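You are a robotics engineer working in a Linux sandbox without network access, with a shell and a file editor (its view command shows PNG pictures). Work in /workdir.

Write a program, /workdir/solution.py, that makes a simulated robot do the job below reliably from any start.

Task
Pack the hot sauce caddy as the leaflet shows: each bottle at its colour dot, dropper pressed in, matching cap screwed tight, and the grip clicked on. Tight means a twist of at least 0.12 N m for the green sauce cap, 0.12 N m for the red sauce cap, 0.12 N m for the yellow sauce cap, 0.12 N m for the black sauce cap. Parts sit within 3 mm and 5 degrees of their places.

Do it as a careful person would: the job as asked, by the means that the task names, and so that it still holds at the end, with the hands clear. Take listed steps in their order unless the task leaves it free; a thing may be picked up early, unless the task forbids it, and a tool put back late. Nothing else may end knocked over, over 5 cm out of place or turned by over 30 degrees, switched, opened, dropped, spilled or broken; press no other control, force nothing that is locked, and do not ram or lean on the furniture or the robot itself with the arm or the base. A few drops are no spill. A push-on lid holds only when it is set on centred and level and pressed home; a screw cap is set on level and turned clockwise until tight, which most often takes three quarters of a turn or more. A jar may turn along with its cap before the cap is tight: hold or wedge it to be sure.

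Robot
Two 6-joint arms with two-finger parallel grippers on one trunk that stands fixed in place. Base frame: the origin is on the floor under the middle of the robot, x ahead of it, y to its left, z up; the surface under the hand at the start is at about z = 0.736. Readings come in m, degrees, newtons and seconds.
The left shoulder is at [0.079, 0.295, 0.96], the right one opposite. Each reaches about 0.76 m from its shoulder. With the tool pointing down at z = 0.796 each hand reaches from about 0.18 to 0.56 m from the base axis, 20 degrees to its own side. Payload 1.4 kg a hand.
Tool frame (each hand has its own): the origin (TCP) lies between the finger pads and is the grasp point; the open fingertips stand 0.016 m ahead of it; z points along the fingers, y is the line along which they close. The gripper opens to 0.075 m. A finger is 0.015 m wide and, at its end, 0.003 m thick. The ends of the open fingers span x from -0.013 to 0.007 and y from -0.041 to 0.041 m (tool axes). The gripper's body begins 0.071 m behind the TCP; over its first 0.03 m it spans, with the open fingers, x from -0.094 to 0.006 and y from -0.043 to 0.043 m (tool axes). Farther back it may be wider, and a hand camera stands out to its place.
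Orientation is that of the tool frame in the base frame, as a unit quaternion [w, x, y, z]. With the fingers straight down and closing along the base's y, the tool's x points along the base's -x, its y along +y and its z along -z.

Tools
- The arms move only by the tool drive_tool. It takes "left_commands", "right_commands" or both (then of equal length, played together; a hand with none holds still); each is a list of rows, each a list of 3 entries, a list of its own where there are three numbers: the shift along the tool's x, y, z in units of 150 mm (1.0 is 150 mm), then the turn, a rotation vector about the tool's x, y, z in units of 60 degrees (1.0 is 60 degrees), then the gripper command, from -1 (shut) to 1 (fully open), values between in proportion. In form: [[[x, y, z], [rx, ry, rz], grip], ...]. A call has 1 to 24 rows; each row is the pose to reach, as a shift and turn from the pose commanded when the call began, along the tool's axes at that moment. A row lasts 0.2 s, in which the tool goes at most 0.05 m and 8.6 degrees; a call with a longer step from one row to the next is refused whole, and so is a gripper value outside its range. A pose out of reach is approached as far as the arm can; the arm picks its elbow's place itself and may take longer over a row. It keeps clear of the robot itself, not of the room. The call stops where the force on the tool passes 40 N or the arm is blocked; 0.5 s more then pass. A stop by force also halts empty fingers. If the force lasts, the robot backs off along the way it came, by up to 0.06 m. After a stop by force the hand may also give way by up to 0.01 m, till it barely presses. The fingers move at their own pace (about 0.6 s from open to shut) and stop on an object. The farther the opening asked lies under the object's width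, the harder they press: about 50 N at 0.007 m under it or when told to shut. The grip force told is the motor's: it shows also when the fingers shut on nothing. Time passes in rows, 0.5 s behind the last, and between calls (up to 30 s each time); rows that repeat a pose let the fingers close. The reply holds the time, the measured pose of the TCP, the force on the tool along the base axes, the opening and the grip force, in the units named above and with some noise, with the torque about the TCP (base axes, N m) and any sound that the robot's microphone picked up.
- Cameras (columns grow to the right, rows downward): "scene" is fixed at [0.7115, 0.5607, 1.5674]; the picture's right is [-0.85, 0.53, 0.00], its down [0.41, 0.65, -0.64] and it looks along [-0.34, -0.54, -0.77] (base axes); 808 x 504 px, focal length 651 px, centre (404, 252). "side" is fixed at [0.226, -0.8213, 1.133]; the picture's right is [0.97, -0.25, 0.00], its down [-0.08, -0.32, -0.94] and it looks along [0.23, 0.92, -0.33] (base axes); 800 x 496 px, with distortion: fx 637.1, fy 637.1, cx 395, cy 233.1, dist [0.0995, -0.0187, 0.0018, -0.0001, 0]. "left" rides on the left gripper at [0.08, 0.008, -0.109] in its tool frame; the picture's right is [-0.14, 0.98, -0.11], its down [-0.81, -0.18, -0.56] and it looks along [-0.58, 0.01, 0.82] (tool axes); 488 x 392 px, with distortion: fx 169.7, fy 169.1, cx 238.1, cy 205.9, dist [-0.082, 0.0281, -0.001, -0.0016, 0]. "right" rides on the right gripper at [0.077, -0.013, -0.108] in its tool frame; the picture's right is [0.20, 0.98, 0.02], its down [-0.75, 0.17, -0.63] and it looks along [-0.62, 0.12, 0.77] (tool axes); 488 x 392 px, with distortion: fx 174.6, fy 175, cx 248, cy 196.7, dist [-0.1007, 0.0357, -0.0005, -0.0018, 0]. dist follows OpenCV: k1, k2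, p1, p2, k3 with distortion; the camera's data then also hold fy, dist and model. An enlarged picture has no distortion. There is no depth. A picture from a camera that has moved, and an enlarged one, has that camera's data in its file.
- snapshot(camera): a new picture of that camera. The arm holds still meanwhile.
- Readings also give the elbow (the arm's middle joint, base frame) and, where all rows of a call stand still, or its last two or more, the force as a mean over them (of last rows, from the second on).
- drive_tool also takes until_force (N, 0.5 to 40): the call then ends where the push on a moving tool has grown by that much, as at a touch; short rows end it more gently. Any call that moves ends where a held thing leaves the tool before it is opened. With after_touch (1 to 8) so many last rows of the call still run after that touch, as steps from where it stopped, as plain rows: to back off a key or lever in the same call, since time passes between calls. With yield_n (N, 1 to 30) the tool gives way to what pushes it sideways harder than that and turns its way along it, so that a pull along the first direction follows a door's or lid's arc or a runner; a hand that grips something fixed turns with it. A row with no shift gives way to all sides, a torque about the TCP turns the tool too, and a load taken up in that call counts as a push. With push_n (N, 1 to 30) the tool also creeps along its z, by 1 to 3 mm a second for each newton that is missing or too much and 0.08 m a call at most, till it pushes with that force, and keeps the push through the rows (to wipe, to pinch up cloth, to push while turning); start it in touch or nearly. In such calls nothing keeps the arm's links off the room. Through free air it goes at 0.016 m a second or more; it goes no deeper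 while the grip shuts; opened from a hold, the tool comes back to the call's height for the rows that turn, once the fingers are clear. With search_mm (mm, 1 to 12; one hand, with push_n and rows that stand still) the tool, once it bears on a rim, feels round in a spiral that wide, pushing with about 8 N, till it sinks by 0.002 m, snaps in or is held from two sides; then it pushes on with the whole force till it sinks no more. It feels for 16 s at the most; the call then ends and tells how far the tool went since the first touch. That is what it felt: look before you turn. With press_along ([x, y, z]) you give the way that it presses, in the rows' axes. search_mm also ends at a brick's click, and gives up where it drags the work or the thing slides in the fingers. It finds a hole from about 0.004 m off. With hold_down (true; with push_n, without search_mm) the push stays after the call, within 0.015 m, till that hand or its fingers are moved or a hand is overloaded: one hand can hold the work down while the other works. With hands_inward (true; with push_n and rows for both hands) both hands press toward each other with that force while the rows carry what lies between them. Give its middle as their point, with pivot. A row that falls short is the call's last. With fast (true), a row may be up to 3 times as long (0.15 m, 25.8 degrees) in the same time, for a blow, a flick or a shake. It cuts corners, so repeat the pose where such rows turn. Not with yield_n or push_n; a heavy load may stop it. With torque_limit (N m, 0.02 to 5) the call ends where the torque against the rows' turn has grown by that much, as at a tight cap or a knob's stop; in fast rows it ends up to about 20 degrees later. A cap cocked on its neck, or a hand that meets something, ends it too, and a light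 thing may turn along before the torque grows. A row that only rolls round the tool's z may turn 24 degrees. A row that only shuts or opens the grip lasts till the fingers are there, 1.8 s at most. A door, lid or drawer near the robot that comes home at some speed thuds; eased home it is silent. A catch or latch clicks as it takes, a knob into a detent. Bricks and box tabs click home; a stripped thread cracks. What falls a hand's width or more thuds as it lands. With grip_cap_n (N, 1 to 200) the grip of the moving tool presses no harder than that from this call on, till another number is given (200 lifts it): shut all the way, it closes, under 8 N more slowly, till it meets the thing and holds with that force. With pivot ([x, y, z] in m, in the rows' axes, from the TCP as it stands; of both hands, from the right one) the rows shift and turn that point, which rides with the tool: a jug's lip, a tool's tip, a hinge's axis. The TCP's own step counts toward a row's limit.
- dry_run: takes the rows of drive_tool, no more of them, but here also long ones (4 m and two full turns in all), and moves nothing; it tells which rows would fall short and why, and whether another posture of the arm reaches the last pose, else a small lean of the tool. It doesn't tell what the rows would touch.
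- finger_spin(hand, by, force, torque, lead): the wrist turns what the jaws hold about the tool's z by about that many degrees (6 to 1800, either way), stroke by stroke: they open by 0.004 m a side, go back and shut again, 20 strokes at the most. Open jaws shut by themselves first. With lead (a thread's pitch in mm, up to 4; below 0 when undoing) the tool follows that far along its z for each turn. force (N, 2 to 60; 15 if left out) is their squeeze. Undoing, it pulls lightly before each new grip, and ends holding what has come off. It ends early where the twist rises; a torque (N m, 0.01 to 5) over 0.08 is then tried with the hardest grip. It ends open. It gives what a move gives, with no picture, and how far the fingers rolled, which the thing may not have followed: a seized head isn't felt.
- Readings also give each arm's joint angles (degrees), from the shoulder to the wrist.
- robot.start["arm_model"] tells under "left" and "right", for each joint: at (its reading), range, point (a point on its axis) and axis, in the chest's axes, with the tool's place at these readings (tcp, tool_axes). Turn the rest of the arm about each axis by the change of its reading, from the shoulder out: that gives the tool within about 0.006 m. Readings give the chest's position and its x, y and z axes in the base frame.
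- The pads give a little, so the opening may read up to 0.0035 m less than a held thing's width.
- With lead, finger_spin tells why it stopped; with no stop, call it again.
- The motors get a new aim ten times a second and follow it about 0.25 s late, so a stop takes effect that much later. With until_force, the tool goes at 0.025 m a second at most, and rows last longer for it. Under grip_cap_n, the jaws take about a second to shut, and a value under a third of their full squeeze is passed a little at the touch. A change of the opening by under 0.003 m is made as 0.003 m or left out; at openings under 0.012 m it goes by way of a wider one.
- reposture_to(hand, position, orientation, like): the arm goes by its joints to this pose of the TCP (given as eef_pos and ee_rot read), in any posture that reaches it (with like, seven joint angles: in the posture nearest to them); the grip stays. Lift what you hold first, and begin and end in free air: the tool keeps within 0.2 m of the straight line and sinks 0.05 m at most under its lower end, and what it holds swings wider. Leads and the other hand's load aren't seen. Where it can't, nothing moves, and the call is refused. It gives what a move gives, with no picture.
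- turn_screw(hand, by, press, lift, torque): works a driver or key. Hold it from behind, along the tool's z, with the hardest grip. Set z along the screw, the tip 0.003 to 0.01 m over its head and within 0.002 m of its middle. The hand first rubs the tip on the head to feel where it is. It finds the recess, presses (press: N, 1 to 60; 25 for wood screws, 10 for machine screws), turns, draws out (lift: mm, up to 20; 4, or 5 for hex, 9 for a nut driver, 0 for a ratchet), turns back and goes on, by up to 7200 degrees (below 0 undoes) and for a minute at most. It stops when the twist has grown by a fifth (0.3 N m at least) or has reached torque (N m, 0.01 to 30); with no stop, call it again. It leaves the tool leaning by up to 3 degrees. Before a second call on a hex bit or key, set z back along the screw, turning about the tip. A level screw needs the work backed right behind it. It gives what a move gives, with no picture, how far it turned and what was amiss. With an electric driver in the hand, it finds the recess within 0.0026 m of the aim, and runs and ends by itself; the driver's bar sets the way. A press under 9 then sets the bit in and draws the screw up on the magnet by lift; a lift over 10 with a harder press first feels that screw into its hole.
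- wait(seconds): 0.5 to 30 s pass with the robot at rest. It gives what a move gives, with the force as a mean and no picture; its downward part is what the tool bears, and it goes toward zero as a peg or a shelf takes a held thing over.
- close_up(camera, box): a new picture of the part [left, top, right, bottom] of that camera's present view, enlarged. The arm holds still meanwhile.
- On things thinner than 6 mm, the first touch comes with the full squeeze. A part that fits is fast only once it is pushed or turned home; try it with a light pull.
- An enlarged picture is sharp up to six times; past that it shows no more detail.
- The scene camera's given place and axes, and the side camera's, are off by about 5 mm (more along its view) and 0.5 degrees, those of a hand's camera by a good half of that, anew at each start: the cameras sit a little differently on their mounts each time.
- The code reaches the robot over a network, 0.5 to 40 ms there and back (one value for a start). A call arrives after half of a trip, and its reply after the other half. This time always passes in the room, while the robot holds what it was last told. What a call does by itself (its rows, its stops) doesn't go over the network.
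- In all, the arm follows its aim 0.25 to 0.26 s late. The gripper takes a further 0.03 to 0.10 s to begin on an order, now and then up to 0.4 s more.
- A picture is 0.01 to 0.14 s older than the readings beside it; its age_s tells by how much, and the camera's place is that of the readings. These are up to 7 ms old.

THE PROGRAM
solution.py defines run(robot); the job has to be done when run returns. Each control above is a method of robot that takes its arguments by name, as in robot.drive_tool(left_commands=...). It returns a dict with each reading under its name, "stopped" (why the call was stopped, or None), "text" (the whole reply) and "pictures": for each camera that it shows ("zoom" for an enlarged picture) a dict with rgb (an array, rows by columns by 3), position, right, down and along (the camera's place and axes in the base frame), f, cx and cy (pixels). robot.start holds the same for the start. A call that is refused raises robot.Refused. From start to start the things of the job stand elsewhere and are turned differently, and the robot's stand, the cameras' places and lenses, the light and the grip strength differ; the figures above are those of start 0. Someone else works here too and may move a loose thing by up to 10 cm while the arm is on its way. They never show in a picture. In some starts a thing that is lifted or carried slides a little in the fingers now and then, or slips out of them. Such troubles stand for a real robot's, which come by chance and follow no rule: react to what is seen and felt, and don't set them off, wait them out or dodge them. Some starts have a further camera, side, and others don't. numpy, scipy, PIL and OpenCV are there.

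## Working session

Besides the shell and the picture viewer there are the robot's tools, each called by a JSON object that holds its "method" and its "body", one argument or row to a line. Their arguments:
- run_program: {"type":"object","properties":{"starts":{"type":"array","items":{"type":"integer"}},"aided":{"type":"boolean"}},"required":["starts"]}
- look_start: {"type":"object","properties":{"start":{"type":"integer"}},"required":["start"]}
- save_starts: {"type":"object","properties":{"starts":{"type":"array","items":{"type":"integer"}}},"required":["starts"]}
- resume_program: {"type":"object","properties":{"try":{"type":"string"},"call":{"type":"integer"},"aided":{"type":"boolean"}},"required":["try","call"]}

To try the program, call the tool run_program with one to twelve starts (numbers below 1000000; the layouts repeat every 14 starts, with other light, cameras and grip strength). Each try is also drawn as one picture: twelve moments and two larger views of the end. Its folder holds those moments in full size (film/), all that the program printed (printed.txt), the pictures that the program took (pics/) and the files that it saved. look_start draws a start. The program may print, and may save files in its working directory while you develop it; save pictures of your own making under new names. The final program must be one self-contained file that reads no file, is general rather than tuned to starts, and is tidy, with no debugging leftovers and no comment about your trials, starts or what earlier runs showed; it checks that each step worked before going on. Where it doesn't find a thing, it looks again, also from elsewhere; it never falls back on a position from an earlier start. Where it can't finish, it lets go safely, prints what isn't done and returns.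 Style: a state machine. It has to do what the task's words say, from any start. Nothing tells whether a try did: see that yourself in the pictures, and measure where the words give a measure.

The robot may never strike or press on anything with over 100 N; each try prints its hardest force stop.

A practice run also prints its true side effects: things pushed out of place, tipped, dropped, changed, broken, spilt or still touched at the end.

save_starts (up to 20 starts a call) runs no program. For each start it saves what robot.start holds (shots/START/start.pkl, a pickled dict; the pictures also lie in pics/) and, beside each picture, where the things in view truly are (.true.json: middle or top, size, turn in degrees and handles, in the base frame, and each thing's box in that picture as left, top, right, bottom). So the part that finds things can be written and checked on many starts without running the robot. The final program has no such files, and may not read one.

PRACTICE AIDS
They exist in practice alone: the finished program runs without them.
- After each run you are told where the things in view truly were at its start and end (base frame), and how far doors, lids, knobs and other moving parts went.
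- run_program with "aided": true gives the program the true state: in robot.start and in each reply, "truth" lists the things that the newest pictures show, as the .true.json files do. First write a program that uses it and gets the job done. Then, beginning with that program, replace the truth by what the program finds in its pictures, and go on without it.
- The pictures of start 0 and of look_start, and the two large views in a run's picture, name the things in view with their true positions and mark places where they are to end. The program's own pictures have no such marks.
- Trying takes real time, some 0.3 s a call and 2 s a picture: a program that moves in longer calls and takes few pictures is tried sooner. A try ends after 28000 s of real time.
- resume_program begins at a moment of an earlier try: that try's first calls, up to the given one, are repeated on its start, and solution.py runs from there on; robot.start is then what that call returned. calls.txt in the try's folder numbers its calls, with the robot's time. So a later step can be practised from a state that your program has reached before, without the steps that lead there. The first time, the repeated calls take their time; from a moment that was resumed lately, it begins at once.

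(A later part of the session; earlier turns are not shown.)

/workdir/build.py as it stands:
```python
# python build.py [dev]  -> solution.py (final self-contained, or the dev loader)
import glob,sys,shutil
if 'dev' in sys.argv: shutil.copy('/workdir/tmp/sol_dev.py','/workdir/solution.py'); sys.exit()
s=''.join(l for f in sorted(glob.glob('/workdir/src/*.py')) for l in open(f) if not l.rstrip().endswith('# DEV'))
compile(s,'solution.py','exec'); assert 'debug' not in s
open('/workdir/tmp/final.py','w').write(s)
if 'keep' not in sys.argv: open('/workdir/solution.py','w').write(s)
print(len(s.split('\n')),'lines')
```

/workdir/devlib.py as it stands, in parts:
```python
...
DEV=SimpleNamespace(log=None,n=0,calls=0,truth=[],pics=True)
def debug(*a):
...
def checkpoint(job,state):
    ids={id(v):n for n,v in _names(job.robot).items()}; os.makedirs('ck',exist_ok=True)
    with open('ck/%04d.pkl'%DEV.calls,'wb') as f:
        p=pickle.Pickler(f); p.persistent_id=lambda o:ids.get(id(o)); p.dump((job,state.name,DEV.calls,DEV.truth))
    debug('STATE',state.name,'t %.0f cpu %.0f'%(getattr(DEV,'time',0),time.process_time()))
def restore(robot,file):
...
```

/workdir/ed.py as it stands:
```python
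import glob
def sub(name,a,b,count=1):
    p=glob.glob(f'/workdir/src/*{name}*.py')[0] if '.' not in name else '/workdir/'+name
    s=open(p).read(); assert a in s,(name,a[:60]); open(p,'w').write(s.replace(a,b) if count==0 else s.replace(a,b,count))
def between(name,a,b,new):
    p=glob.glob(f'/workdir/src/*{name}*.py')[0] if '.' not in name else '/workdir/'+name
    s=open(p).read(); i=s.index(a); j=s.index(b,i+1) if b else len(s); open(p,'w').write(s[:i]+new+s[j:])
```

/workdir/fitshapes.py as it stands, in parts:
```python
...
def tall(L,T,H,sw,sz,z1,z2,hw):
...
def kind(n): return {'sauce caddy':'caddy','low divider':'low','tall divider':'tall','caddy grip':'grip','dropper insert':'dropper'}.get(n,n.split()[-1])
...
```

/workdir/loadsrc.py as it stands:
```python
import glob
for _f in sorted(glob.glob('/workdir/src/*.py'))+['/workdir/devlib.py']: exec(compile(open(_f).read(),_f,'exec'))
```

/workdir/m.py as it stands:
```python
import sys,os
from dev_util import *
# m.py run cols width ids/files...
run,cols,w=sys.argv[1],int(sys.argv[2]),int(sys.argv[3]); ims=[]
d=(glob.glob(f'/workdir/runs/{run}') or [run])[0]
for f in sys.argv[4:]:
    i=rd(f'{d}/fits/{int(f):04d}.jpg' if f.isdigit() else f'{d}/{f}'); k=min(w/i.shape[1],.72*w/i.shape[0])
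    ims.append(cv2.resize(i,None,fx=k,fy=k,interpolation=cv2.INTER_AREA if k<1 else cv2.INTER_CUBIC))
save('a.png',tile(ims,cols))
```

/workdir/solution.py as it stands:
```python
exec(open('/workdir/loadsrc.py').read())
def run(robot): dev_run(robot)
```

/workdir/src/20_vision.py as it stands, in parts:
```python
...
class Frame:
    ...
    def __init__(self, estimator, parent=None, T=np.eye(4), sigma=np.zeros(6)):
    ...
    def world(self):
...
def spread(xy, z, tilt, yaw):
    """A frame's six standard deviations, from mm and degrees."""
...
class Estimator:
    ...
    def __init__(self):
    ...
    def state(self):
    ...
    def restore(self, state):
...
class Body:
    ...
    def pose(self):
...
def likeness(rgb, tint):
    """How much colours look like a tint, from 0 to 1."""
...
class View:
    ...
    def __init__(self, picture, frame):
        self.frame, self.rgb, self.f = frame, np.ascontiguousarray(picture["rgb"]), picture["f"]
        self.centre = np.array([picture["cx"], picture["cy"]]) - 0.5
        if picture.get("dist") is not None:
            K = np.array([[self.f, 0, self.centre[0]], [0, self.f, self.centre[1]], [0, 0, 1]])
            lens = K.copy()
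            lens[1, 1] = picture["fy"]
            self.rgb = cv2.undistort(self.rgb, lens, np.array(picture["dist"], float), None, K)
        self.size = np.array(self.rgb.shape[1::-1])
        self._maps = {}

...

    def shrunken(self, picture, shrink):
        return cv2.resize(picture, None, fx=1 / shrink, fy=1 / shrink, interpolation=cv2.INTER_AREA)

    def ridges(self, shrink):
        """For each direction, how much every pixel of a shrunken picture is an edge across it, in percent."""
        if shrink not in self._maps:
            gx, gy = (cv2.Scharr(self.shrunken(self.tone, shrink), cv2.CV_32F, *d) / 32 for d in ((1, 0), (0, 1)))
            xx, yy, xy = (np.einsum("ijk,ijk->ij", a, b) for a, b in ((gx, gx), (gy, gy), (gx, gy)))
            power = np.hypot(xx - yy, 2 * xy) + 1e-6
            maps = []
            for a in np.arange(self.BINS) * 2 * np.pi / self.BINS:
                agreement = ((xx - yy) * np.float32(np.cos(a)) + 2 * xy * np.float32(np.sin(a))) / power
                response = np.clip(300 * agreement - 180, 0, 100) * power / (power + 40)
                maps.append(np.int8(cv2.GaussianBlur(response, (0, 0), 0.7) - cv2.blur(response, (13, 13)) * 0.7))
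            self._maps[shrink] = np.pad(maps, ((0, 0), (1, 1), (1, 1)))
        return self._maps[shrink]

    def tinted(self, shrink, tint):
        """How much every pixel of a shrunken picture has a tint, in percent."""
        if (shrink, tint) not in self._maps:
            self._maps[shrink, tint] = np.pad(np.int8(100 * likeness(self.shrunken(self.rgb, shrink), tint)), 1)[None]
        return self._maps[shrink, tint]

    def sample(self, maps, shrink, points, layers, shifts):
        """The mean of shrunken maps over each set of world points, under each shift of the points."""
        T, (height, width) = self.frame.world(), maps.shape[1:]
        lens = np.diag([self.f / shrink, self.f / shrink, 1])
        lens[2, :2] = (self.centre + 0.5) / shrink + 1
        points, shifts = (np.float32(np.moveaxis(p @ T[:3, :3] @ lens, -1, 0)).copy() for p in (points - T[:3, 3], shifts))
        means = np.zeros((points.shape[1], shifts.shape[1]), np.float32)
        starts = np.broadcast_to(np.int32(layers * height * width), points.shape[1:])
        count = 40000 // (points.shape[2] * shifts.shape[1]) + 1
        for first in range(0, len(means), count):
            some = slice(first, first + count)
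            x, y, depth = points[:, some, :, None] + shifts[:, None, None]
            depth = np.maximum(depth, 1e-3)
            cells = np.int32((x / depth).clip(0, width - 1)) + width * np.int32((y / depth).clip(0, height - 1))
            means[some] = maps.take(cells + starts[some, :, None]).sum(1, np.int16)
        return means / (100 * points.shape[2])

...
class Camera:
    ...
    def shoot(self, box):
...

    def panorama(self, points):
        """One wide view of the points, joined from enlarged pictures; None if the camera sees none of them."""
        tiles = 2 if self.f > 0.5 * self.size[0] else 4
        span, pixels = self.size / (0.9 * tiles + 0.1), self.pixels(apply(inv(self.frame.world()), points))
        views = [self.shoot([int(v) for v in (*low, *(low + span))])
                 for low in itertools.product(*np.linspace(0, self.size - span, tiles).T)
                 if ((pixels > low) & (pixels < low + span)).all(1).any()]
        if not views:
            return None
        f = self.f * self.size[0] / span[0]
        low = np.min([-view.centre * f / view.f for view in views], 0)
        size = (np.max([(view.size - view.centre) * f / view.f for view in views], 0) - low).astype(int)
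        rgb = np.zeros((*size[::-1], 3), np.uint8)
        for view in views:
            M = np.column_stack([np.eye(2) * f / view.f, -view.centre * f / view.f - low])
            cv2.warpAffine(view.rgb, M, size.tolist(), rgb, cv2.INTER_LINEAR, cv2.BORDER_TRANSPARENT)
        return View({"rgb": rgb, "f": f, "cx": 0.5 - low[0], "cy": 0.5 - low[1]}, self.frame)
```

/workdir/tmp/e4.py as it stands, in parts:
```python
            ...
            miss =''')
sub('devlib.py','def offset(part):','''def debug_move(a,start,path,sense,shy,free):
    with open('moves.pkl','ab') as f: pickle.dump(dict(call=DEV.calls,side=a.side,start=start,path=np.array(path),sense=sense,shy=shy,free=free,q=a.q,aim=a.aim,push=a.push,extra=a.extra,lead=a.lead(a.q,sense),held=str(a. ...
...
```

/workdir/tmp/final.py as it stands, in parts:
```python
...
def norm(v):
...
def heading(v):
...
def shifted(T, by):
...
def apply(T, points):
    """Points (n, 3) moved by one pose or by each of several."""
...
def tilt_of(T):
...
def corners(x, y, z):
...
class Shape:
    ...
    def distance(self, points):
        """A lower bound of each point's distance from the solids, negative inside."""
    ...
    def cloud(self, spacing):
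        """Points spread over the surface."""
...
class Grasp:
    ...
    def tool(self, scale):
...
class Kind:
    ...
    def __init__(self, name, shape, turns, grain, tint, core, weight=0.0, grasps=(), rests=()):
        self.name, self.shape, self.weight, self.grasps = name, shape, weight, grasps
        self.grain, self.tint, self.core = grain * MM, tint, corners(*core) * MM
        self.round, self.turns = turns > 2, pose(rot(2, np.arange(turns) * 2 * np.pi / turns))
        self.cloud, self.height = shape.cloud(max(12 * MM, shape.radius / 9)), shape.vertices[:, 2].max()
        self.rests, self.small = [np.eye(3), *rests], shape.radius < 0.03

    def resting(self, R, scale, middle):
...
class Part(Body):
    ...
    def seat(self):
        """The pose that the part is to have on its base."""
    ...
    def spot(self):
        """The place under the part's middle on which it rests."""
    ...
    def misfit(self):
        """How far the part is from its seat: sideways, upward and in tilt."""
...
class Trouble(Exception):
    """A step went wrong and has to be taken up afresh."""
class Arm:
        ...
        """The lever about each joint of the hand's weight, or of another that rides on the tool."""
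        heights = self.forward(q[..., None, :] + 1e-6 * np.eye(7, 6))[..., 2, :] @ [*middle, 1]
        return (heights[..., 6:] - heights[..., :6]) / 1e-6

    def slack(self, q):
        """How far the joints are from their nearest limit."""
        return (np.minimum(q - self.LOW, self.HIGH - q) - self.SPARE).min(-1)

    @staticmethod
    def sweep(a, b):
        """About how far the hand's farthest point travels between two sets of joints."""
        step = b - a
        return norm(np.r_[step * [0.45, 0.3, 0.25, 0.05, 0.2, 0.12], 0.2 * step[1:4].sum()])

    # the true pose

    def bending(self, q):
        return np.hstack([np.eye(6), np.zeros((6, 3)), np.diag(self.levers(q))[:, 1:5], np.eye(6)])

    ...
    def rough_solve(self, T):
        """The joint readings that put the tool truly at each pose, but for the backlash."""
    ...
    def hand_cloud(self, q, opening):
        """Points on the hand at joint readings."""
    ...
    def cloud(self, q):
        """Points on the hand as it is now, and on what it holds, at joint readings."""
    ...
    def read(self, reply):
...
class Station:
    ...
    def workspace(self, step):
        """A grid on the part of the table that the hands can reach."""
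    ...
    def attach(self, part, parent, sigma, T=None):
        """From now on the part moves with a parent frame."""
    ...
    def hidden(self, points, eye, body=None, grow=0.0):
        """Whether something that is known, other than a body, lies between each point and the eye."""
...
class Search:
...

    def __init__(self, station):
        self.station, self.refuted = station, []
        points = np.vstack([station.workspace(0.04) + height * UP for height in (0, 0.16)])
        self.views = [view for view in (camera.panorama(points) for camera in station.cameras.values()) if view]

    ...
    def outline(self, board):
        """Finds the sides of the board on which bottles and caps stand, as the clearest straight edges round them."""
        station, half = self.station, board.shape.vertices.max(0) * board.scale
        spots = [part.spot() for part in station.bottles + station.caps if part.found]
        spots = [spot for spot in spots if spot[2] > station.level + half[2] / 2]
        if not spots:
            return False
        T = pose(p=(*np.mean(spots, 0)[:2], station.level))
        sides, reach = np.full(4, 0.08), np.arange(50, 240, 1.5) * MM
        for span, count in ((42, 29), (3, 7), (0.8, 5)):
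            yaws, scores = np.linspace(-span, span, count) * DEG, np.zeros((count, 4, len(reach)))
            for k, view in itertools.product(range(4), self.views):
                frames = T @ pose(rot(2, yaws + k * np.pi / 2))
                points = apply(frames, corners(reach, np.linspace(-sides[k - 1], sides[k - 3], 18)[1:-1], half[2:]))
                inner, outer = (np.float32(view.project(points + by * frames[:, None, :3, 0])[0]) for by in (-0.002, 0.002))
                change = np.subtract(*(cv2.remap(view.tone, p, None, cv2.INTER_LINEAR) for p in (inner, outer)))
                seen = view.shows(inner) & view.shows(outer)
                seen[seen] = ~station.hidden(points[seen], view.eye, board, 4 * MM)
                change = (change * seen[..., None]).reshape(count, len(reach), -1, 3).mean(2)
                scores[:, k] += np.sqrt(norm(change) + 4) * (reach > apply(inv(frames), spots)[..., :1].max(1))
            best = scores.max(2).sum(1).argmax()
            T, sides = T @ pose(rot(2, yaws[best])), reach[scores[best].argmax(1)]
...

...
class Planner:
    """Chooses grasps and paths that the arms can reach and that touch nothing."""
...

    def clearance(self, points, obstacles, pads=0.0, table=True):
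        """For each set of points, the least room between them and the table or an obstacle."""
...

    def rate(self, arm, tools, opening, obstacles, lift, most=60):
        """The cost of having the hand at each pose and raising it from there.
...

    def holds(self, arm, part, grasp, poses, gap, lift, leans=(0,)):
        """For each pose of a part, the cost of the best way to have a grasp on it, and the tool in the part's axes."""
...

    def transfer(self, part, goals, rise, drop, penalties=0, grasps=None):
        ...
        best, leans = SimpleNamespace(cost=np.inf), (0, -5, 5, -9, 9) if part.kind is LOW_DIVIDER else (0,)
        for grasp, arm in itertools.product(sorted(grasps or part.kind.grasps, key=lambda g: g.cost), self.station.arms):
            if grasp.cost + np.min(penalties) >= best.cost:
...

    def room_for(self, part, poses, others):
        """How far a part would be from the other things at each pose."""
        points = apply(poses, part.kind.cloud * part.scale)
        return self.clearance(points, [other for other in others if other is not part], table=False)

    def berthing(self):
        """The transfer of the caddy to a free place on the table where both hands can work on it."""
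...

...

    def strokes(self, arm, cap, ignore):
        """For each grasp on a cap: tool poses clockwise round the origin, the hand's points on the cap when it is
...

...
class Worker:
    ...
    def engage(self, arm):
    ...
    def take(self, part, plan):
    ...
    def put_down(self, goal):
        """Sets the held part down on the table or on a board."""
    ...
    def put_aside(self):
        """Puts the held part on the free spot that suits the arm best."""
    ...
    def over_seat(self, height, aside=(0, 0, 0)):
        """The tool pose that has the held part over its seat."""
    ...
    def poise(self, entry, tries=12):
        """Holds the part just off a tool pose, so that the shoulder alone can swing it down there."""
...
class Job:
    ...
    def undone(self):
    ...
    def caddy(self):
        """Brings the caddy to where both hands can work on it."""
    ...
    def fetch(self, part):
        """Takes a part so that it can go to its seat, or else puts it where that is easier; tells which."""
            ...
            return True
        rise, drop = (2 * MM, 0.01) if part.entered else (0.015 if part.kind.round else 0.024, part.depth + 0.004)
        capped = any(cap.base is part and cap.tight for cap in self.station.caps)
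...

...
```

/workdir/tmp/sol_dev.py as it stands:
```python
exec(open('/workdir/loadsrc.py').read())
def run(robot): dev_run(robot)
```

```bash
cd /workdir && python - <<'E'
import ed
ed.between('plan','    def __init__(self, station):','    def clearance','''    def __init__(self, station, without=None):
        self.station, self.without = station, without

    def obstacles(self, arm, ignore=()):
        """All that is known but for some parts, the arm's load, and what sits on them."""
        spared = [arm.held, self.without, *ignore]
        return [part for part in self.station.known() if part not in spared and not (part.entered and part.base in spared)]

''')
ed.between('plan','    def holds(','        for grasp, arm in itertools.product(sorted','''    def holds(self, arm, part, grasp, poses, gap, lift):
        """For each pose of a part, the cost of the best way to have a grasp on it, and the tool in the part's axes."""
        holds = part.kind.turns @ grasp.tool(part.scale)
        tools, opening = np.asarray(poses)[:, None] @ holds, min(grasp.width * part.scale + gap, WIDEST)
        cost = self.rate(arm, tools, opening, self.obstacles(arm, [part]), lift, 60 // len(poses) + 2)
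        lever = np.cross((part.kind.cloud.mean(0) - grasp.point) @ grasp.R, [0, 1, 0])
        cost += (part.kind.weight * tools[..., 2, :3] @ lever / 0.05) ** 2
        return cost.min(1), holds[cost.argmin(1)]

    def transfer(self, part, goals, rise, drop, penalties=0, grasps=None):
        """The arm and grasp that take a part from where it is to the best of some goals, and the cost."""
        best = SimpleNamespace(cost=np.inf)
''')
ed.between('plan','    def berthing(','    def strokes','''    def overhang(self, spots):
        """How far spots lie outside the area that the things on the table span."""
        things = [apply(part.sized, part.shape.vertices) for part in self.station.known() if part.kind is not LEAFLET]
        hull = ConvexHull(np.vstack(things)[:, :2]).equations
        return (spots[:, :2] @ hull[:, :2].T + hull[:, 2]).max(1)

    def berthing(self):
        """The transfer of the caddy to a free place on the table where both hands can work on it."""
        station = self.station
        x, y, yaw = corners(np.arange(-4, 7) / 100, np.arange(-24, 25) / 200, np.arange(-24, 25, 6) * DEG).T
        poses = pose(rot(2, yaw), np.column_stack([x + BEST_REACH, y, 0 * x + station.level]))
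        cost = (x / 0.03) ** 2 + (y / 0.08) ** 2 + (yaw / (14 * DEG)) ** 2
        cost += (np.maximum(self.overhang(poses[:, :3, 3]) + 0.03, 0) / 0.01) ** 2
        cost += np.interp(self.room_for(station.caddy, poses, station.known()), (0, 0.004, 0.012, 0.03), (50, 5, 1, 0))
        chosen = np.argsort(cost)[:30]
        return self.transfer(station.caddy, poses[chosen], 0.018, 0.015, cost[chosen])

    def stops(self, part, shun=()):
        """Poses in which a part can be put aside, upright or as it lies, well away from some parts.

        They are on the bare table or where it or something else has stood.
        """
        station, known, R = self.station, self.station.known(), part.pose[:3, :3]
        turns = list(rot(2, np.arange(1 if part.kind.round else 4) * np.pi / 4))
        turns += list(rot(2, np.arange(12) * np.pi / 6) @ R) if R[2, 2] < 0.8 else []
        resting = np.array([part.kind.resting(turn, part.scale, part.kind.cloud.mean(0)) for turn in turns])
        bare, former = station.workspace(0.035), station.spots + [part.spot()] * (part.frame.parent is station.table)
        stops = []
        for spots, others in ((bare[self.overhang(bare) < -0.02], known), (former, [p for p in known if p.kind.grasps])):
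            poses = shifted(resting, np.reshape(spots, (-1, 1, 3))).reshape(-1, 4, 4)
            stops += [T for T in poses[self.room_for(part, poses, others) > 0.012]
                      if all(norm((T[:3, 3] - other.centre)[:2]) > 0.125 for other in shun)]
        return np.array(sorted(stops, key=lambda T: abs(T[0, 3] - BEST_REACH) + 0.1 * tilt_of(T))[:60])

    def staging(self, part, shun=()):
        """The transfer of a part to a free spot from which it gets to its seat in one or two more."""
        station, stops = self.station, self.stops(part, shun)
        if not len(stops):
            return SimpleNamespace(cost=np.inf)
        costs = np.array([self.holds(arm, part, grasp, [*stops, part.seat], TAKING_GAP, 0.025)[0] + grasp.cost / 2
                          for grasp, arm in itertools.product(part.kind.grasps, station.arms)])
        hops = (costs[:, :-1, None] + costs[:, None]).min(0) + 2
        return self.transfer(part, stops, part.kind.rise, 0.015,
                             np.minimum(hops[:, -1], (hops[:, :-1] + hops[:, -1]).min(1)))

''')
ed.between('plan','''        points = apply(poses, part.kind.cloud * part.scale)''','''    def overhang''','''        others = [other for other in others if other is not part]
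        return np.concatenate([self.clearance(apply(some, part.kind.cloud * part.scale), others, table=False)
                               for some in np.array_split(poses, len(poses) // 250 + 1)])

''')
ed.sub('kit','''        self.rests, self.small = [np.eye(3), *rests], shape.radius < 0.03
''','''        self.rests, self.small, self.rise = [np.eye(3), *rests], shape.radius < 0.03, 0.015 if self.round else 0.024
''')
ed.sub('job','(0.015 if part.kind.round else 0.024, part.depth + 0.004)','(part.kind.rise, part.depth + 0.004)')
E
cat > tmp/pk.py <<'E'
exec(open('/workdir/loadsrc.py').read())
os.chdir('/workdir/tmp')
def desc(p): return 'inf' if not np.isfinite(p.cost) else '%.1f %s slant %.0f w%.0f goal %s yaw %.0f tilt %.0f'%(p.cost,p.arm.side[0],180-tilt_of(p.hold)/DEG,p.width/MM,np.int32(p.goal[:2,3]/MM),heading(p.goal[:3,0])/DEG,tilt_of(p.goal)/DEG)
def prepared(s):
    job,_=restore(SimpleNamespace(),'/workdir/tmp/d%d/ck/0000.pkl'%s); st=job.station; P=job.planner; P.without=None
    b=P.berthing(); st.spots.append(st.caddy.spot()); st.attach(st.caddy,st.table,spread(1,0,0,1),b.goal); job.b=b
    return job,st,P
if __name__=='__main__':
  for s in map(int,sys.argv[1:]):
    job,st,P=prepared(s); t0=time.time()
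    d=st.tall.shape.distance(apply(inv(st.tall.sized)@st.low.sized,LOW_DIVIDER.cloud)).min()*st.scale
    a=P.transfer(st.low,[st.low.seat],.024,.052); b=Planner(st,st.tall).transfer(st.low,[st.low.seat],.024,.052)
    print(s,'berth',desc(job.b),'| d %.0f low %.1f without %.1f'%(d/MM,a.cost,b.cost),'| park',desc(P.staging(st.tall,[st.low,st.caddy])) if a.cost>b.cost+1 else '','%.0fs'%(time.time()-t0))
E
python tmp/det.py - 0 1 2 3 4 5 6 > tmp/o1 & python tmp/det.py - 7 8 9 10 11 12 > tmp/o2; wait; cat tmp/o1 tmp/o2 | cut -c1-150; python tmp/pk.py 0 1 2 3 4 5 6 7 8 9 10 11 12
```

```text
0 19s 63 [2.0 2.0 1.8] pa [ 543 -203] y15|bo [466 234] y0 [281 227]|le [706  46] y7
1 18s 63 [2.4 1.9 1.1] pa [ 517 -240] y-13|bo [496 202] y9 [306 235]|le [704 -96] y4
2 17s 61 [2.4 2.2 0.9] pa [ 425 -257] y-14|bo [447 190] y-16 [294 221]|le [ 632 -155] y-6
3 19s 62 [ 2.7 -3.8  2.3] pa [ 497 -172] y-8|bo [519 285] y-5 [274 232]|le [694  70] y4
4 18s 64 [0.0 3.5 1.2] pa [ 448 -267] y-2|bo [439 185] y14 [246 188]|le [630 -74] y2
5 18s 63 [-1.9  2.7  2.3] tall divider [ 3.8 -9.4 -4.6] t0|low divider [ 3.1 -7.2 -4.2] t0|grip [ 3.3 -7.4 -4.9] t0|green cap [ 1.7 -3.5 -5.1] t2|red 
6 17s 62 [ 3.6 -1.6 -0.3] pa [ 537 -179] y-10|bo [456 261] y21 [283 231]|le [706  31] y6
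7 20s 63 [ 3.5 -0.1 -1.2] pa [ 477 -233] y3|bo [462 223] y6 [277 209]|le [676  45] y5
8 18s 61 [ 4.4  0.6 -0.5] pa [ 453 -323] y-6|bo [481 151] y-11 [286 204]|le [ 644 -197] y-6
9 20s 63 [ 4.8  2.3 -0.5] pa [ 477 -193] y-17|bo [488 261] y-5 [261 210]|le [698  15] y-4
10 28s 79 [1.2 1.3 2.7] pa [536 -77] y20|bo [508 403] y5 [363 218]|le [706 241] y4|MISSING dropper
11 20s 63 [ 4.1  2.7 -1.4] pa [ 461 -166] y10|bo [433 271] y5 [292 220]|le [614 103] y2
12 16s 64 [1.9 0.5 1.2] pa [ 451 -319] y-15|bo [439 163] y1 [268 214]|le [ 654 -121] y-6Traceback (most recent call last):
  File "/workdir/tmp/pk.py", line 10, in <module>
    job,st,P=prepared(s); t0=time.time()
             ~~~~~~~~^^^
  File "/workdir/tmp/pk.py", line 6, in prepared
    b=P.berthing(); st.spots.append(st.caddy.spot()); st.attach(st.caddy,st.table,spread(1,0,0,1),b.goal); job.b=b
  File "/workdir/src/60_plan.py", line 111, in berthing
    return self.transfer(station.caddy, poses[chosen], 0.018, 0.015, cost[chosen])
           ~~~~~~~~~~~~~^^^^^^^^^^^^^^^^^^^^^^^^^^^^^^^^^^^^^^^^^^^^^^^^^^^^^^^^^^
  File "/workdir/src/60_plan.py", line 82, in transfer
    (taking,), (hold,) = self.holds(arm, part, grasp, [part.pose], TAKING_GAP, rise, leans)
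                                                                                     ^^^^^
NameError: name 'leans' is not defined
```

```bash
cd /workdir && python - <<'E'
import ed
ed.sub('plan','TAKING_GAP, rise, leans)','TAKING_GAP, rise)')
E
python tmp/pk.py 0 1 2 3 4 5 6 7 8 9 10 11 12; python m.py 030_start0 2 600 $(cd runs/030_start0; ls film/* | sed -n '9p;12p'); ls runs/030_start0/film | head -30 | tr '\n' ' '
```

```text
0 berth 2.6 r slant 30 w7 goal [390   0] yaw 0 tilt 0 | d 45 low 2.9 without 1.7 | park 4.0 r slant 38 w47 goal [508  48] yaw 135 tilt 0 1s
1 berth 2.5 r slant 20 w7 goal [390 -20] yaw 0 tilt 0 | d 39 low inf without 1.3 | park 3.9 r slant 20 w47 goal [ 367 -159] yaw 90 tilt 0 1s
2 berth 2.3 r slant 10 w7 goal [390  -5] yaw 0 tilt 0 | d 60 low 1.3 without 1.3 | park  0s
3 berth 2.8 r slant 20 w8 goal [400  45] yaw 0 tilt 0 | d 37 low inf without 1.3 | park 4.1 r slant 30 w48 goal [543 -21] yaw 135 tilt 0 1s
4 berth 2.6 l slant 10 w8 goal [390 -45] yaw 0 tilt 0 | d 69 low 1.7 without 1.3 | park  0s
5 berth 2.3 r slant 20 w8 goal [390   0] yaw 0 tilt 0 | d 39 low 3.1 without 1.3 | park 3.9 r slant 30 w53 goal [507  47] yaw 135 tilt 0 1s
6 berth 3.2 l slant 30 w7 goal [390  20] yaw 0 tilt 0 | d 79 low 1.3 without 1.3 | park  0s
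7 berth 2.2 r slant 10 w8 goal [390   0] yaw 0 tilt 0 | d 65 low 1.3 without 1.3 | park  0s
8 berth 2.4 r slant 10 w8 goal [390 -35] yaw 0 tilt 0 | d 63 low 1.3 without 1.3 | park  0s
9 berth 2.7 r slant 20 w8 goal [390  55] yaw 0 tilt 0 | d 68 low 1.2 without 1.2 | park  0s
10 berth 3.8 l slant 0 w8 goal [390  95] yaw 0 tilt 0 | d 64 low 2.3 without 2.3 | park  0s
11 berth 2.4 r slant 10 w8 goal [390  30] yaw 0 tilt 0 | d 30 low inf without 1.3 | park 4.0 r slant 38 w49 goal [508  83] yaw 135 tilt 0 1s
12 berth 2.4 r slant 10 w7 goal [390 -25] yaw 0 tilt 0 | d 75 low 1.3 without 1.3 | park  0s
00_0s.png 01_19s.png 02_43s.png 03_60s.png 04_87s.png 05_107s.png 06_139s.png 07_166s.png 08_213s.png 09_256s.png 10_319s.png 11_374s.png 
```

```bash
cd /workdir && python - <<'E'
import ed
ed.sub('plan','''    def room_for(''','''    def delivery(self, part):
        """The transfer of a part straight to its seat."""
        rise, drop = (2 * MM, 0.01) if part.entered else (part.kind.rise, part.depth + 0.004)
        capped = any(cap.base is part and cap.tight for cap in self.station.caps)
        return self.transfer(part, [part.seat], rise, drop, grasps=CAPPED_GRASPS if capped else None)

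    def room_for(''')
ed.between('job','    def fetch(','    def judge','''    def fetch(self, part):
        """Takes a part so that it can go to its seat, or else makes that easier; tells which."""
        worker, planner = self.worker, self.planner
        for arm in self.station.arms:
            if arm.held:
                worker.engage(arm)
                if arm.held is part:
                    return True
                worker.put_aside()
        direct = planner.delivery(part)
        if direct.cost > 4 and self.make_way(part, direct.cost):
            return False
        plan = direct if direct.cost < 7 or part.entered else min(direct, planner.staging(part), key=lambda p: p.cost)
        debug("fetch", part, "direct %.1f plan %.1f" % (direct.cost, plan.cost), *((plan.arm.side, plan.hold[:3, 3] / MM, "slant %.0f" % (180 - tilt_of(plan.hold) / DEG), "goal", plan.goal[:3, 3] / MM, "%.0f" % (tilt_of(plan.goal) / DEG)) if np.isfinite(plan.cost) else ()))  # DEV
        worker.take(part, plan)
        if plan is not direct:
            worker.put_down(plan.goal)
        return plan is direct

    def make_way(self, part, cost):
        """Moves a loose neighbour aside if a part is much easier to take without it; tells whether it did."""
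        station = self.station
        for other in station.known():
            if other.base and other is not part and not other.entered and norm((other.centre - part.centre)[:2]) < 0.12:
                if Planner(station, without=other).delivery(part).cost < min(cost - 2.5, 7):
                    plan = self.planner.staging(other, shun=(part, station.caddy))
                    debug("make way", other, plan.cost)  # DEV
                    if np.isfinite(plan.cost):
                        self.worker.take(other, plan)
                        self.worker.put_down(plan.goal)
                        return True
        return False

''')
E
cat > tmp/ly.py <<'E'
exec(open('/workdir/tmp/pk.py').read().split("if __name__")[0])
job,_=restore(SimpleNamespace(),'/workdir/runs/030_start0/ck/0330.pkl'); st=job.station; P=job.planner; P.without=None
p=st.tall; print(p.pose[:3,3]/MM,p.pose[:3,2], st.level)
for g in p.kind.grasps:
  for arm in st.arms:
    tools=p.pose@p.kind.turns@g.tool(p.scale); q=arm.rough_solve(tools); sl=arm.slack(q)
    for k in range(2):
      if sl[k]>-.05:
        pts=arm.hand_cloud(q[k],g.width*p.scale+TAKING_GAP)
        print(arm.side,'%.0f'%(g.slant/DEG),k,'slack %.0f'%(sl[k]/DEG),{str(o):round(P.clearance(pts[None],[o],table=False)[0]/MM,1) for o in P.obstacles(arm,[p]) if P.clearance(pts[None],[o],table=False)[0]<.01},'table %.0f'%((pts[:,2].min()-st.level)/MM))
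print(desc(P.delivery(p)),desc(P.staging(p)))
E
python tmp/ly.py; python m.py 030_start0 1 900 film/07_166s.png
```

```text
[ 613.7 -176.6  760.7] [-1.0 -0.2  0.1] 0.7374487431736194
left -30 1 slack 16 {'grip': np.float64(-10.2), 'parts board': np.float64(-4.1)} table -8
left -20 1 slack 17 {'grip': np.float64(-10.4), 'parts board': np.float64(-3.4)} table -6
left -10 1 slack 13 {'grip': np.float64(-7.9), 'parts board': np.float64(-3.3)} table -4
left 0 1 slack 2 {'grip': np.float64(-4.1), 'parts board': np.float64(-3.4)} table -3
left 20 0 slack 6 {'grip': np.float64(5.0), 'parts board': np.float64(-3.3), 'dropper': np.float64(-1.4)} table -3
left 30 0 slack 26 {'caddy': np.float64(5.3), 'grip': np.float64(3.6), 'parts board': np.float64(-3.0), 'dropper': np.float64(-1.3)} table -4
left 38 0 slack 26 {'caddy': np.float64(-0.7), 'grip': np.float64(0.2), 'parts board': np.float64(-3.3), 'dropper': np.float64(6.0)} table -4
left 45 0 slack 21 {'caddy': np.float64(-2.8), 'low divider': np.float64(5.4), 'grip': np.float64(-2.1), 'parts board': np.float64(-3.3)} table -5
left 52 0 slack 16 {'caddy': np.float64(-3.8), 'grip': np.float64(-5.6), 'parts board': np.float64(-3.5)} table -5
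right -30 0 slack 18 {'grip': np.float64(-5.0)} table 23
right -20 0 slack 13 {'grip': np.float64(-4.7)} table -6
right -100 0 slack 3 {'grip': np.float64(0.6)} table 33
right -90 0 slack 24 {'grip': np.float64(1.7)} table 34
right -80 0 slack 42 {'grip': np.float64(1.5)} table 34
right -70 0 slack 59 {'grip': np.float64(0.4)} table 32
right -60 0 slack 49 {'grip': np.float64(-0.7)} table 31
right -50 0 slack 37 {'grip': np.float64(-1.5)} table 31
right -40 0 slack 26 {'grip': np.float64(-2.2)} table 30
right -30 0 slack 17 {'grip': np.float64(-2.7)} table 26
right -20 0 slack 11 {'grip': np.float64(-3.0)} table -4
inf 10.6 r slant 80 w47 goal [475 -87] yaw 0 tilt 0
```

View /workdir/tmp/a.png

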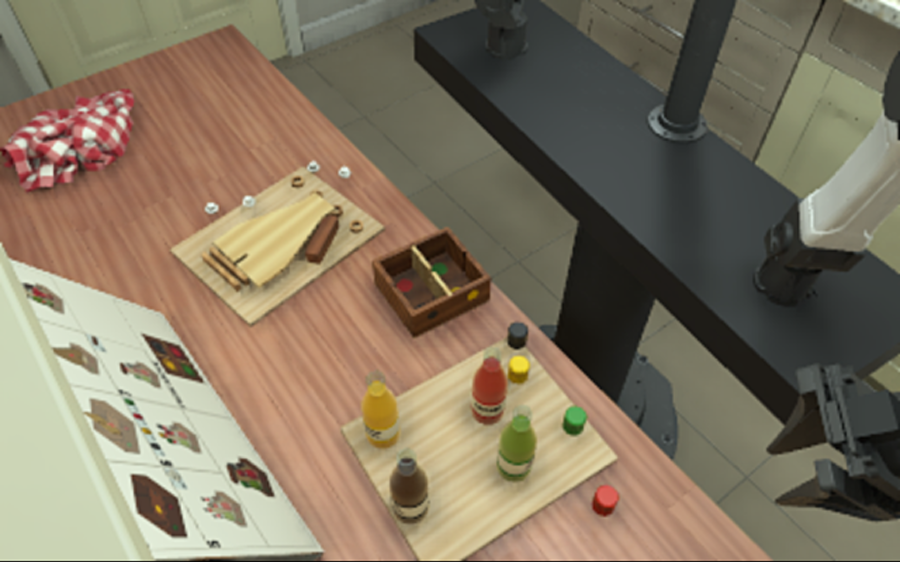

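```bash
cd /workdir && python - <<'E'
import ed
ed.sub('skills','''            self.poise(self.over_seat(part.depth, aside))
''','''            if self.poise(self.over_seat(part.depth, aside)) > 2.5 * MM:
                raise Trouble(f"the {part} can't be lined up")
''')
ed.sub('skills','''                if part.misfit().above < part.depth - min(2.5 * MM, 0.35 * part.depth):
''','''                misfit = part.misfit()
                if misfit.above < part.depth - min(2.5 * MM, 0.35 * part.depth) and misfit.aside < 5 * MM:
''')
ed.sub('kit','CAP: Fitting(131, 0, 10,','CAP: Fitting(130, 0, 11,')
ed.sub('job','''        print("Not done: " + ", ".join(self.undone()) if self.undone() else "The caddy is packed.")''','''        print("Not done: " + ", ".join(self.undone()) if self.undone() else "The caddy is packed.")''')
ed.between('job','    def undone(','    def survey','''    def undone(self):
        return [f"{part} (not tight)" if part.fitted else str(part) for part in self.station.parts
                if part.base and not (part.tight if part.kind is CAP else part.fitted)]

''')
E
/usr/bin/time -v python tmp/det.py - 3 2>&1 | grep Maxim || python - <<'E'
import subprocess,resource
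subprocess.run('python tmp/det.py - 3',shell=True); print(resource.getrusage(resource.RUSAGE_CHILDREN).ru_maxrss/1e3)
E
free -m; ./L 030_start2 1150 1269 190 | tail -30
```

```text
3 19s 62 [ 2.7 -3.8  2.3] pa [ 497 -172] y-8|bo [519 285] y-5 [274 232]|le [694  70] y4
809.476
               total        used        free      shared  buff/cache   available
Mem:            3984         354        3354          13         522        3629
Swap:              0           0           0
[1181] STATE BOTTLES t 939 cpu 75
[1181] STATE DROPPERS t 939 cpu 75
[1181] STATE CAPS t 939 cpu 75
[1181] STATE TIGHTEN t 939 cpu 75
[1181] screwing green cap right cost 7.8 slant 21 stroke 35
[1198] grasp green bottle [416.9 12.0 818.7] yaw 179.9 tilt 0.8 | true [415.0 12.0 819.0] yaw 11.0 tilt 1 miss 0.6 gap 28.1 of 21.9
[1198] TROUBLE TIGHTEN the fingers missed the green bottle
[1198] STATE RECOVER t 964 cpu 76
[1210] STATE SURVEY t 984 cpu 76
[1225] STATE CADDY t 992 cpu 77
[1225] STATE DOTS t 992 cpu 77
[1225] STATE DIVIDERS t 992 cpu 77
[1225] STATE BOTTLES t 992 cpu 77
[1225] STATE DROPPERS t 992 cpu 77
[1225] STATE CAPS t 992 cpu 77
[1225] STATE TIGHTEN t 992 cpu 77
[1225] screwing green cap right cost 7.8 slant 21 stroke 35
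[1241] grasp green bottle [417.2 11.8 818.6] yaw 179.9 tilt 0.8 | true [416.0 12.0 819.0] yaw 11.0 tilt 0 miss 0.8 gap 28.1 of 21.9
[1241] TROUBLE TIGHTEN the fingers missed the green bottle
[1241] STATE RECOVER t 1016 cpu 78
[1253] STATE SURVEY t 1037 cpu 78
[1269] STATE CADDY t 1045 cpu 80
[1269] STATE DOTS t 1045 cpu 80
[1269] STATE DIVIDERS t 1045 cpu 80
[1269] STATE BOTTLES t 1045 cpu 80
[1269] STATE DROPPERS t 1045 cpu 80
[1269] STATE CAPS t 1045 cpu 80
[1269] STATE TIGHTEN t 1045 cpu 80
[1269] TROUBLE TIGHTEN the green cap has been tried too often
[1269] STATE GIVE_UP t 1045 cpu 80
```

```bash
cd /workdir && python - <<'E'
import ed
ed.between('vision','    def panorama(','''        rgb = np.zeros((*size[::-1]''','''    def panorama(self, points):
        """One wide view of the points, joined from enlarged pictures; None if the camera sees few of them."""
        tiles, local = 2 if self.f > 0.5 * self.size[0] else 4, apply(inv(self.frame.world()), points)
        span, pixels = self.size / (0.9 * tiles + 0.1), self.pixels(local)
        local = local[((pixels > 0) & (pixels < self.size)).all(1)]
        if len(local) < 20:
            return None
        views = [self.shoot([int(v) for v in (*low, *(low + span))])
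                 for low in itertools.product(*np.linspace(0, self.size - span, tiles).T)
                 if ((pixels > low) & (pixels < low + span)).all(1).any()]
        f = self.f * self.size[0] / span[0]
        flat = f * local[:, :2] / local[:, 2:]
        low, size = flat.min(0) - 20, np.ptp(flat, axis=0).astype(int) + 40
''')
ed.between('vision','    def ridges(','    def sample(','''    def ridges(self, shrink):
        """For each direction, how much every pixel of a shrunken picture is an edge across it, in percent."""
        if shrink not in self._ridges:
            even = odd = 0
            for channel in cv2.split(self.shrunken(self.tone, shrink)):
                gx, gy = (cv2.Scharr(channel, cv2.CV_32F, *d, scale=1 / 32) for d in ((1, 0), (0, 1)))
                even, odd = even + gx * gx - gy * gy, odd + 2 * gx * gy
            power = np.hypot(even, odd) + 1e-6
            maps = self._ridges[shrink] = np.zeros((self.BINS, *np.add(power.shape, 2)), np.int8)
            for layer, a in zip(maps, np.arange(self.BINS) * 2 * np.pi / self.BINS):
                agreement = (even * np.float32(np.cos(a)) + odd * np.float32(np.sin(a))) / power
                response = np.clip(300 * agreement - 180, 0, 100) * power / (power + 40)
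                layer[1:-1, 1:-1] = cv2.GaussianBlur(response, (0, 0), 0.7) - cv2.blur(response, (13, 13)) * 0.7
        return self._ridges[shrink]

    def tinted(self, shrink, tint):
        """How much every pixel of a shrunken picture has a tint, in percent."""
        self._tints = {key: kept for key, kept in self._tints.items() if key[1] == tint}
        if (shrink, tint) not in self._tints:
            strips = np.array_split(self.shrunken(self.rgb, shrink), 16)
            self._tints[shrink, tint] = np.pad(np.vstack([np.int8(100 * likeness(s, tint)) for s in strips]), 1)[None]
        return self._tints[shrink, tint]

''')
ed.sub('vision','self._maps = {}','self._ridges, self._tints = {}, {}')
ed.sub('vision','''    def shrunken(self, picture, shrink):
        return cv2.resize(picture, None, fx=1 / shrink, fy=1 / shrink, interpolation=cv2.INTER_AREA)''','''    @staticmethod
    def shrunken(picture, shrink):
        return cv2.resize(picture, None, fx=1 / shrink, fy=1 / shrink, interpolation=cv2.INTER_AREA)''')
ed.sub('search','''seen[seen] = ~station.hidden(points[seen], view.eye, board, 4 * MM)
''','''for flags, some in zip(seen, points):
                    flags[flags] = ~station.hidden(some[flags], view.eye, board, 4 * MM)
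''')
open('devlib.py','a').write('''
import ctypes,fcntl
_libc=ctypes.CDLL('libc.so.6')
_survey=Job.survey
def _locked(job):
    f=None
    while not f and any(not p.found and p.kind.grasps for p in job.station.parts):
        for k in range(4):
            g=open('/tmp/slot%d'%k,'w')
            try: fcntl.flock(g,fcntl.LOCK_EX|fcntl.LOCK_NB); f=g; break
            except OSError: g.close()
        else: import select; select.select([],[],[],2)
    try: return _survey(job)
    finally: _libc.malloc_trim(0); f and f.close()
Job.survey=_locked
''')
ed.sub('devlib.py',"""    debug('STATE',state.name,'t %.0f cpu %.0f'%(getattr(DEV,'time',0),time.process_time()))""","""    _libc.malloc_trim(0); import resource
    if DEV.calls!=getattr(DEV,'ck',-1) or state.name in('DONE','GIVE_UP'): debug('STATE',state.name,'t %.0f cpu %.0f mb %d'%(getattr(DEV,'time',0),time.process_time(),resource.getrusage(0).ru_maxrss//1000))
    DEV.ck=DEV.calls""")
E
sed -i 's/print(\[list(v._maps).*\[0\]); //' tmp/mem.py; python tmp/mem.py | tr '\n' ';'; python tmp/det.py - 0 1 2 3 4 5 6 > tmp/o1 & python tmp/det.py - 7 8 9 10 11 12 > tmp/o2; wait; cat tmp/o1 tmp/o2 | cut -c1-150
```

```text
load 84 84;job 90 90;vantage 95 112;search 126 125;[(1434, 2316, 3), (1198, 1939, 3), (957, 1535, 3), (927, 1476, 3)];caddy 423 423;green bottle 495 526;red bottle 532 532;yellow bottle 532 532;black bottle 532 532;tall divider 525 587;low divider 521 626;grip 521 626;green cap 521 626;red cap 521 626;yellow cap 521 626;black cap 521 626;parts board 557 626;board 557 626;leaflet 557 626;dropper 557 626;dropper 557 626;dropper 557 626;dropper 557 626;end 369 626;berth 369 626;0 19s 63 [2.0 2.0 1.8] pa [ 543 -203] y15|bo [466 234] y0 [281 227]|le [706  46] y7
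1 18s 63 [2.4 1.9 1.1] pa [ 517 -240] y-13|bo [496 202] y9 [306 235]|le [704 -96] y4
2 19s 61 [2.4 2.2 0.9] pa [ 425 -257] y-14|bo [447 190] y-16 [294 221]|le [ 632 -155] y-6
3 21s 62 [ 2.7 -3.8  2.3] pa [ 497 -172] y-8|bo [519 285] y-5 [274 232]|le [694  70] y4
4 20s 64 [0.0 3.5 1.2] pa [ 448 -267] y-2|bo [439 185] y14 [246 188]|le [630 -74] y2
5 22s 63 [-1.9  2.7  2.3] tall divider [ 3.8 -9.4 -4.6] t0|low divider [ 3.1 -7.2 -4.2] t0|grip [ 3.3 -7.4 -4.9] t0|green cap [ 1.7 -3.5 -5.1] t2|red 
6 20s 62 [ 3.6 -1.6 -0.3] pa [ 537 -179] y-10|bo [456 261] y21 [283 231]|le [706  31] y6
7 19s 63 [ 3.5 -0.1 -1.2] pa [ 477 -233] y3|bo [462 223] y6 [277 209]|le [676  45] y5
8 18s 61 [ 4.4  0.6 -0.5] pa [ 453 -323] y-6|bo [481 151] y-11 [286 204]|le [ 644 -197] y-6
9 22s 63 [ 4.8  2.3 -0.5] pa [ 477 -193] y-17|bo [488 261] y-5 [261 210]|le [698  15] y-4
10 31s 79 [1.2 1.3 2.7] pa [536 -77] y20|bo [508 403] y5 [363 218]|le [706 241] y4|MISSING dropper
11 23s 63 [ 4.1  2.7 -1.4] pa [ 461 -166] y10|bo [433 271] y5 [292 220]|le [614 103] y2
12 19s 64 [1.9 0.5 1.2] pa [ 451 -319] y-15|bo [439 163] y1 [268 214]|le [ 654 -121] y-6
```

```bash
cd /workdir && sed -i 's/for k in range(4):\n            g=open/XX/; s/for k in range(4):$/for k in range(3):/' devlib.py && grep -n "range(3):" devlib.py; rm -rf runs/01[1-8]* runs/02[0-6]* runs/030*/pics; python build.py dev
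```

```text
118:        for k in range(3):
```

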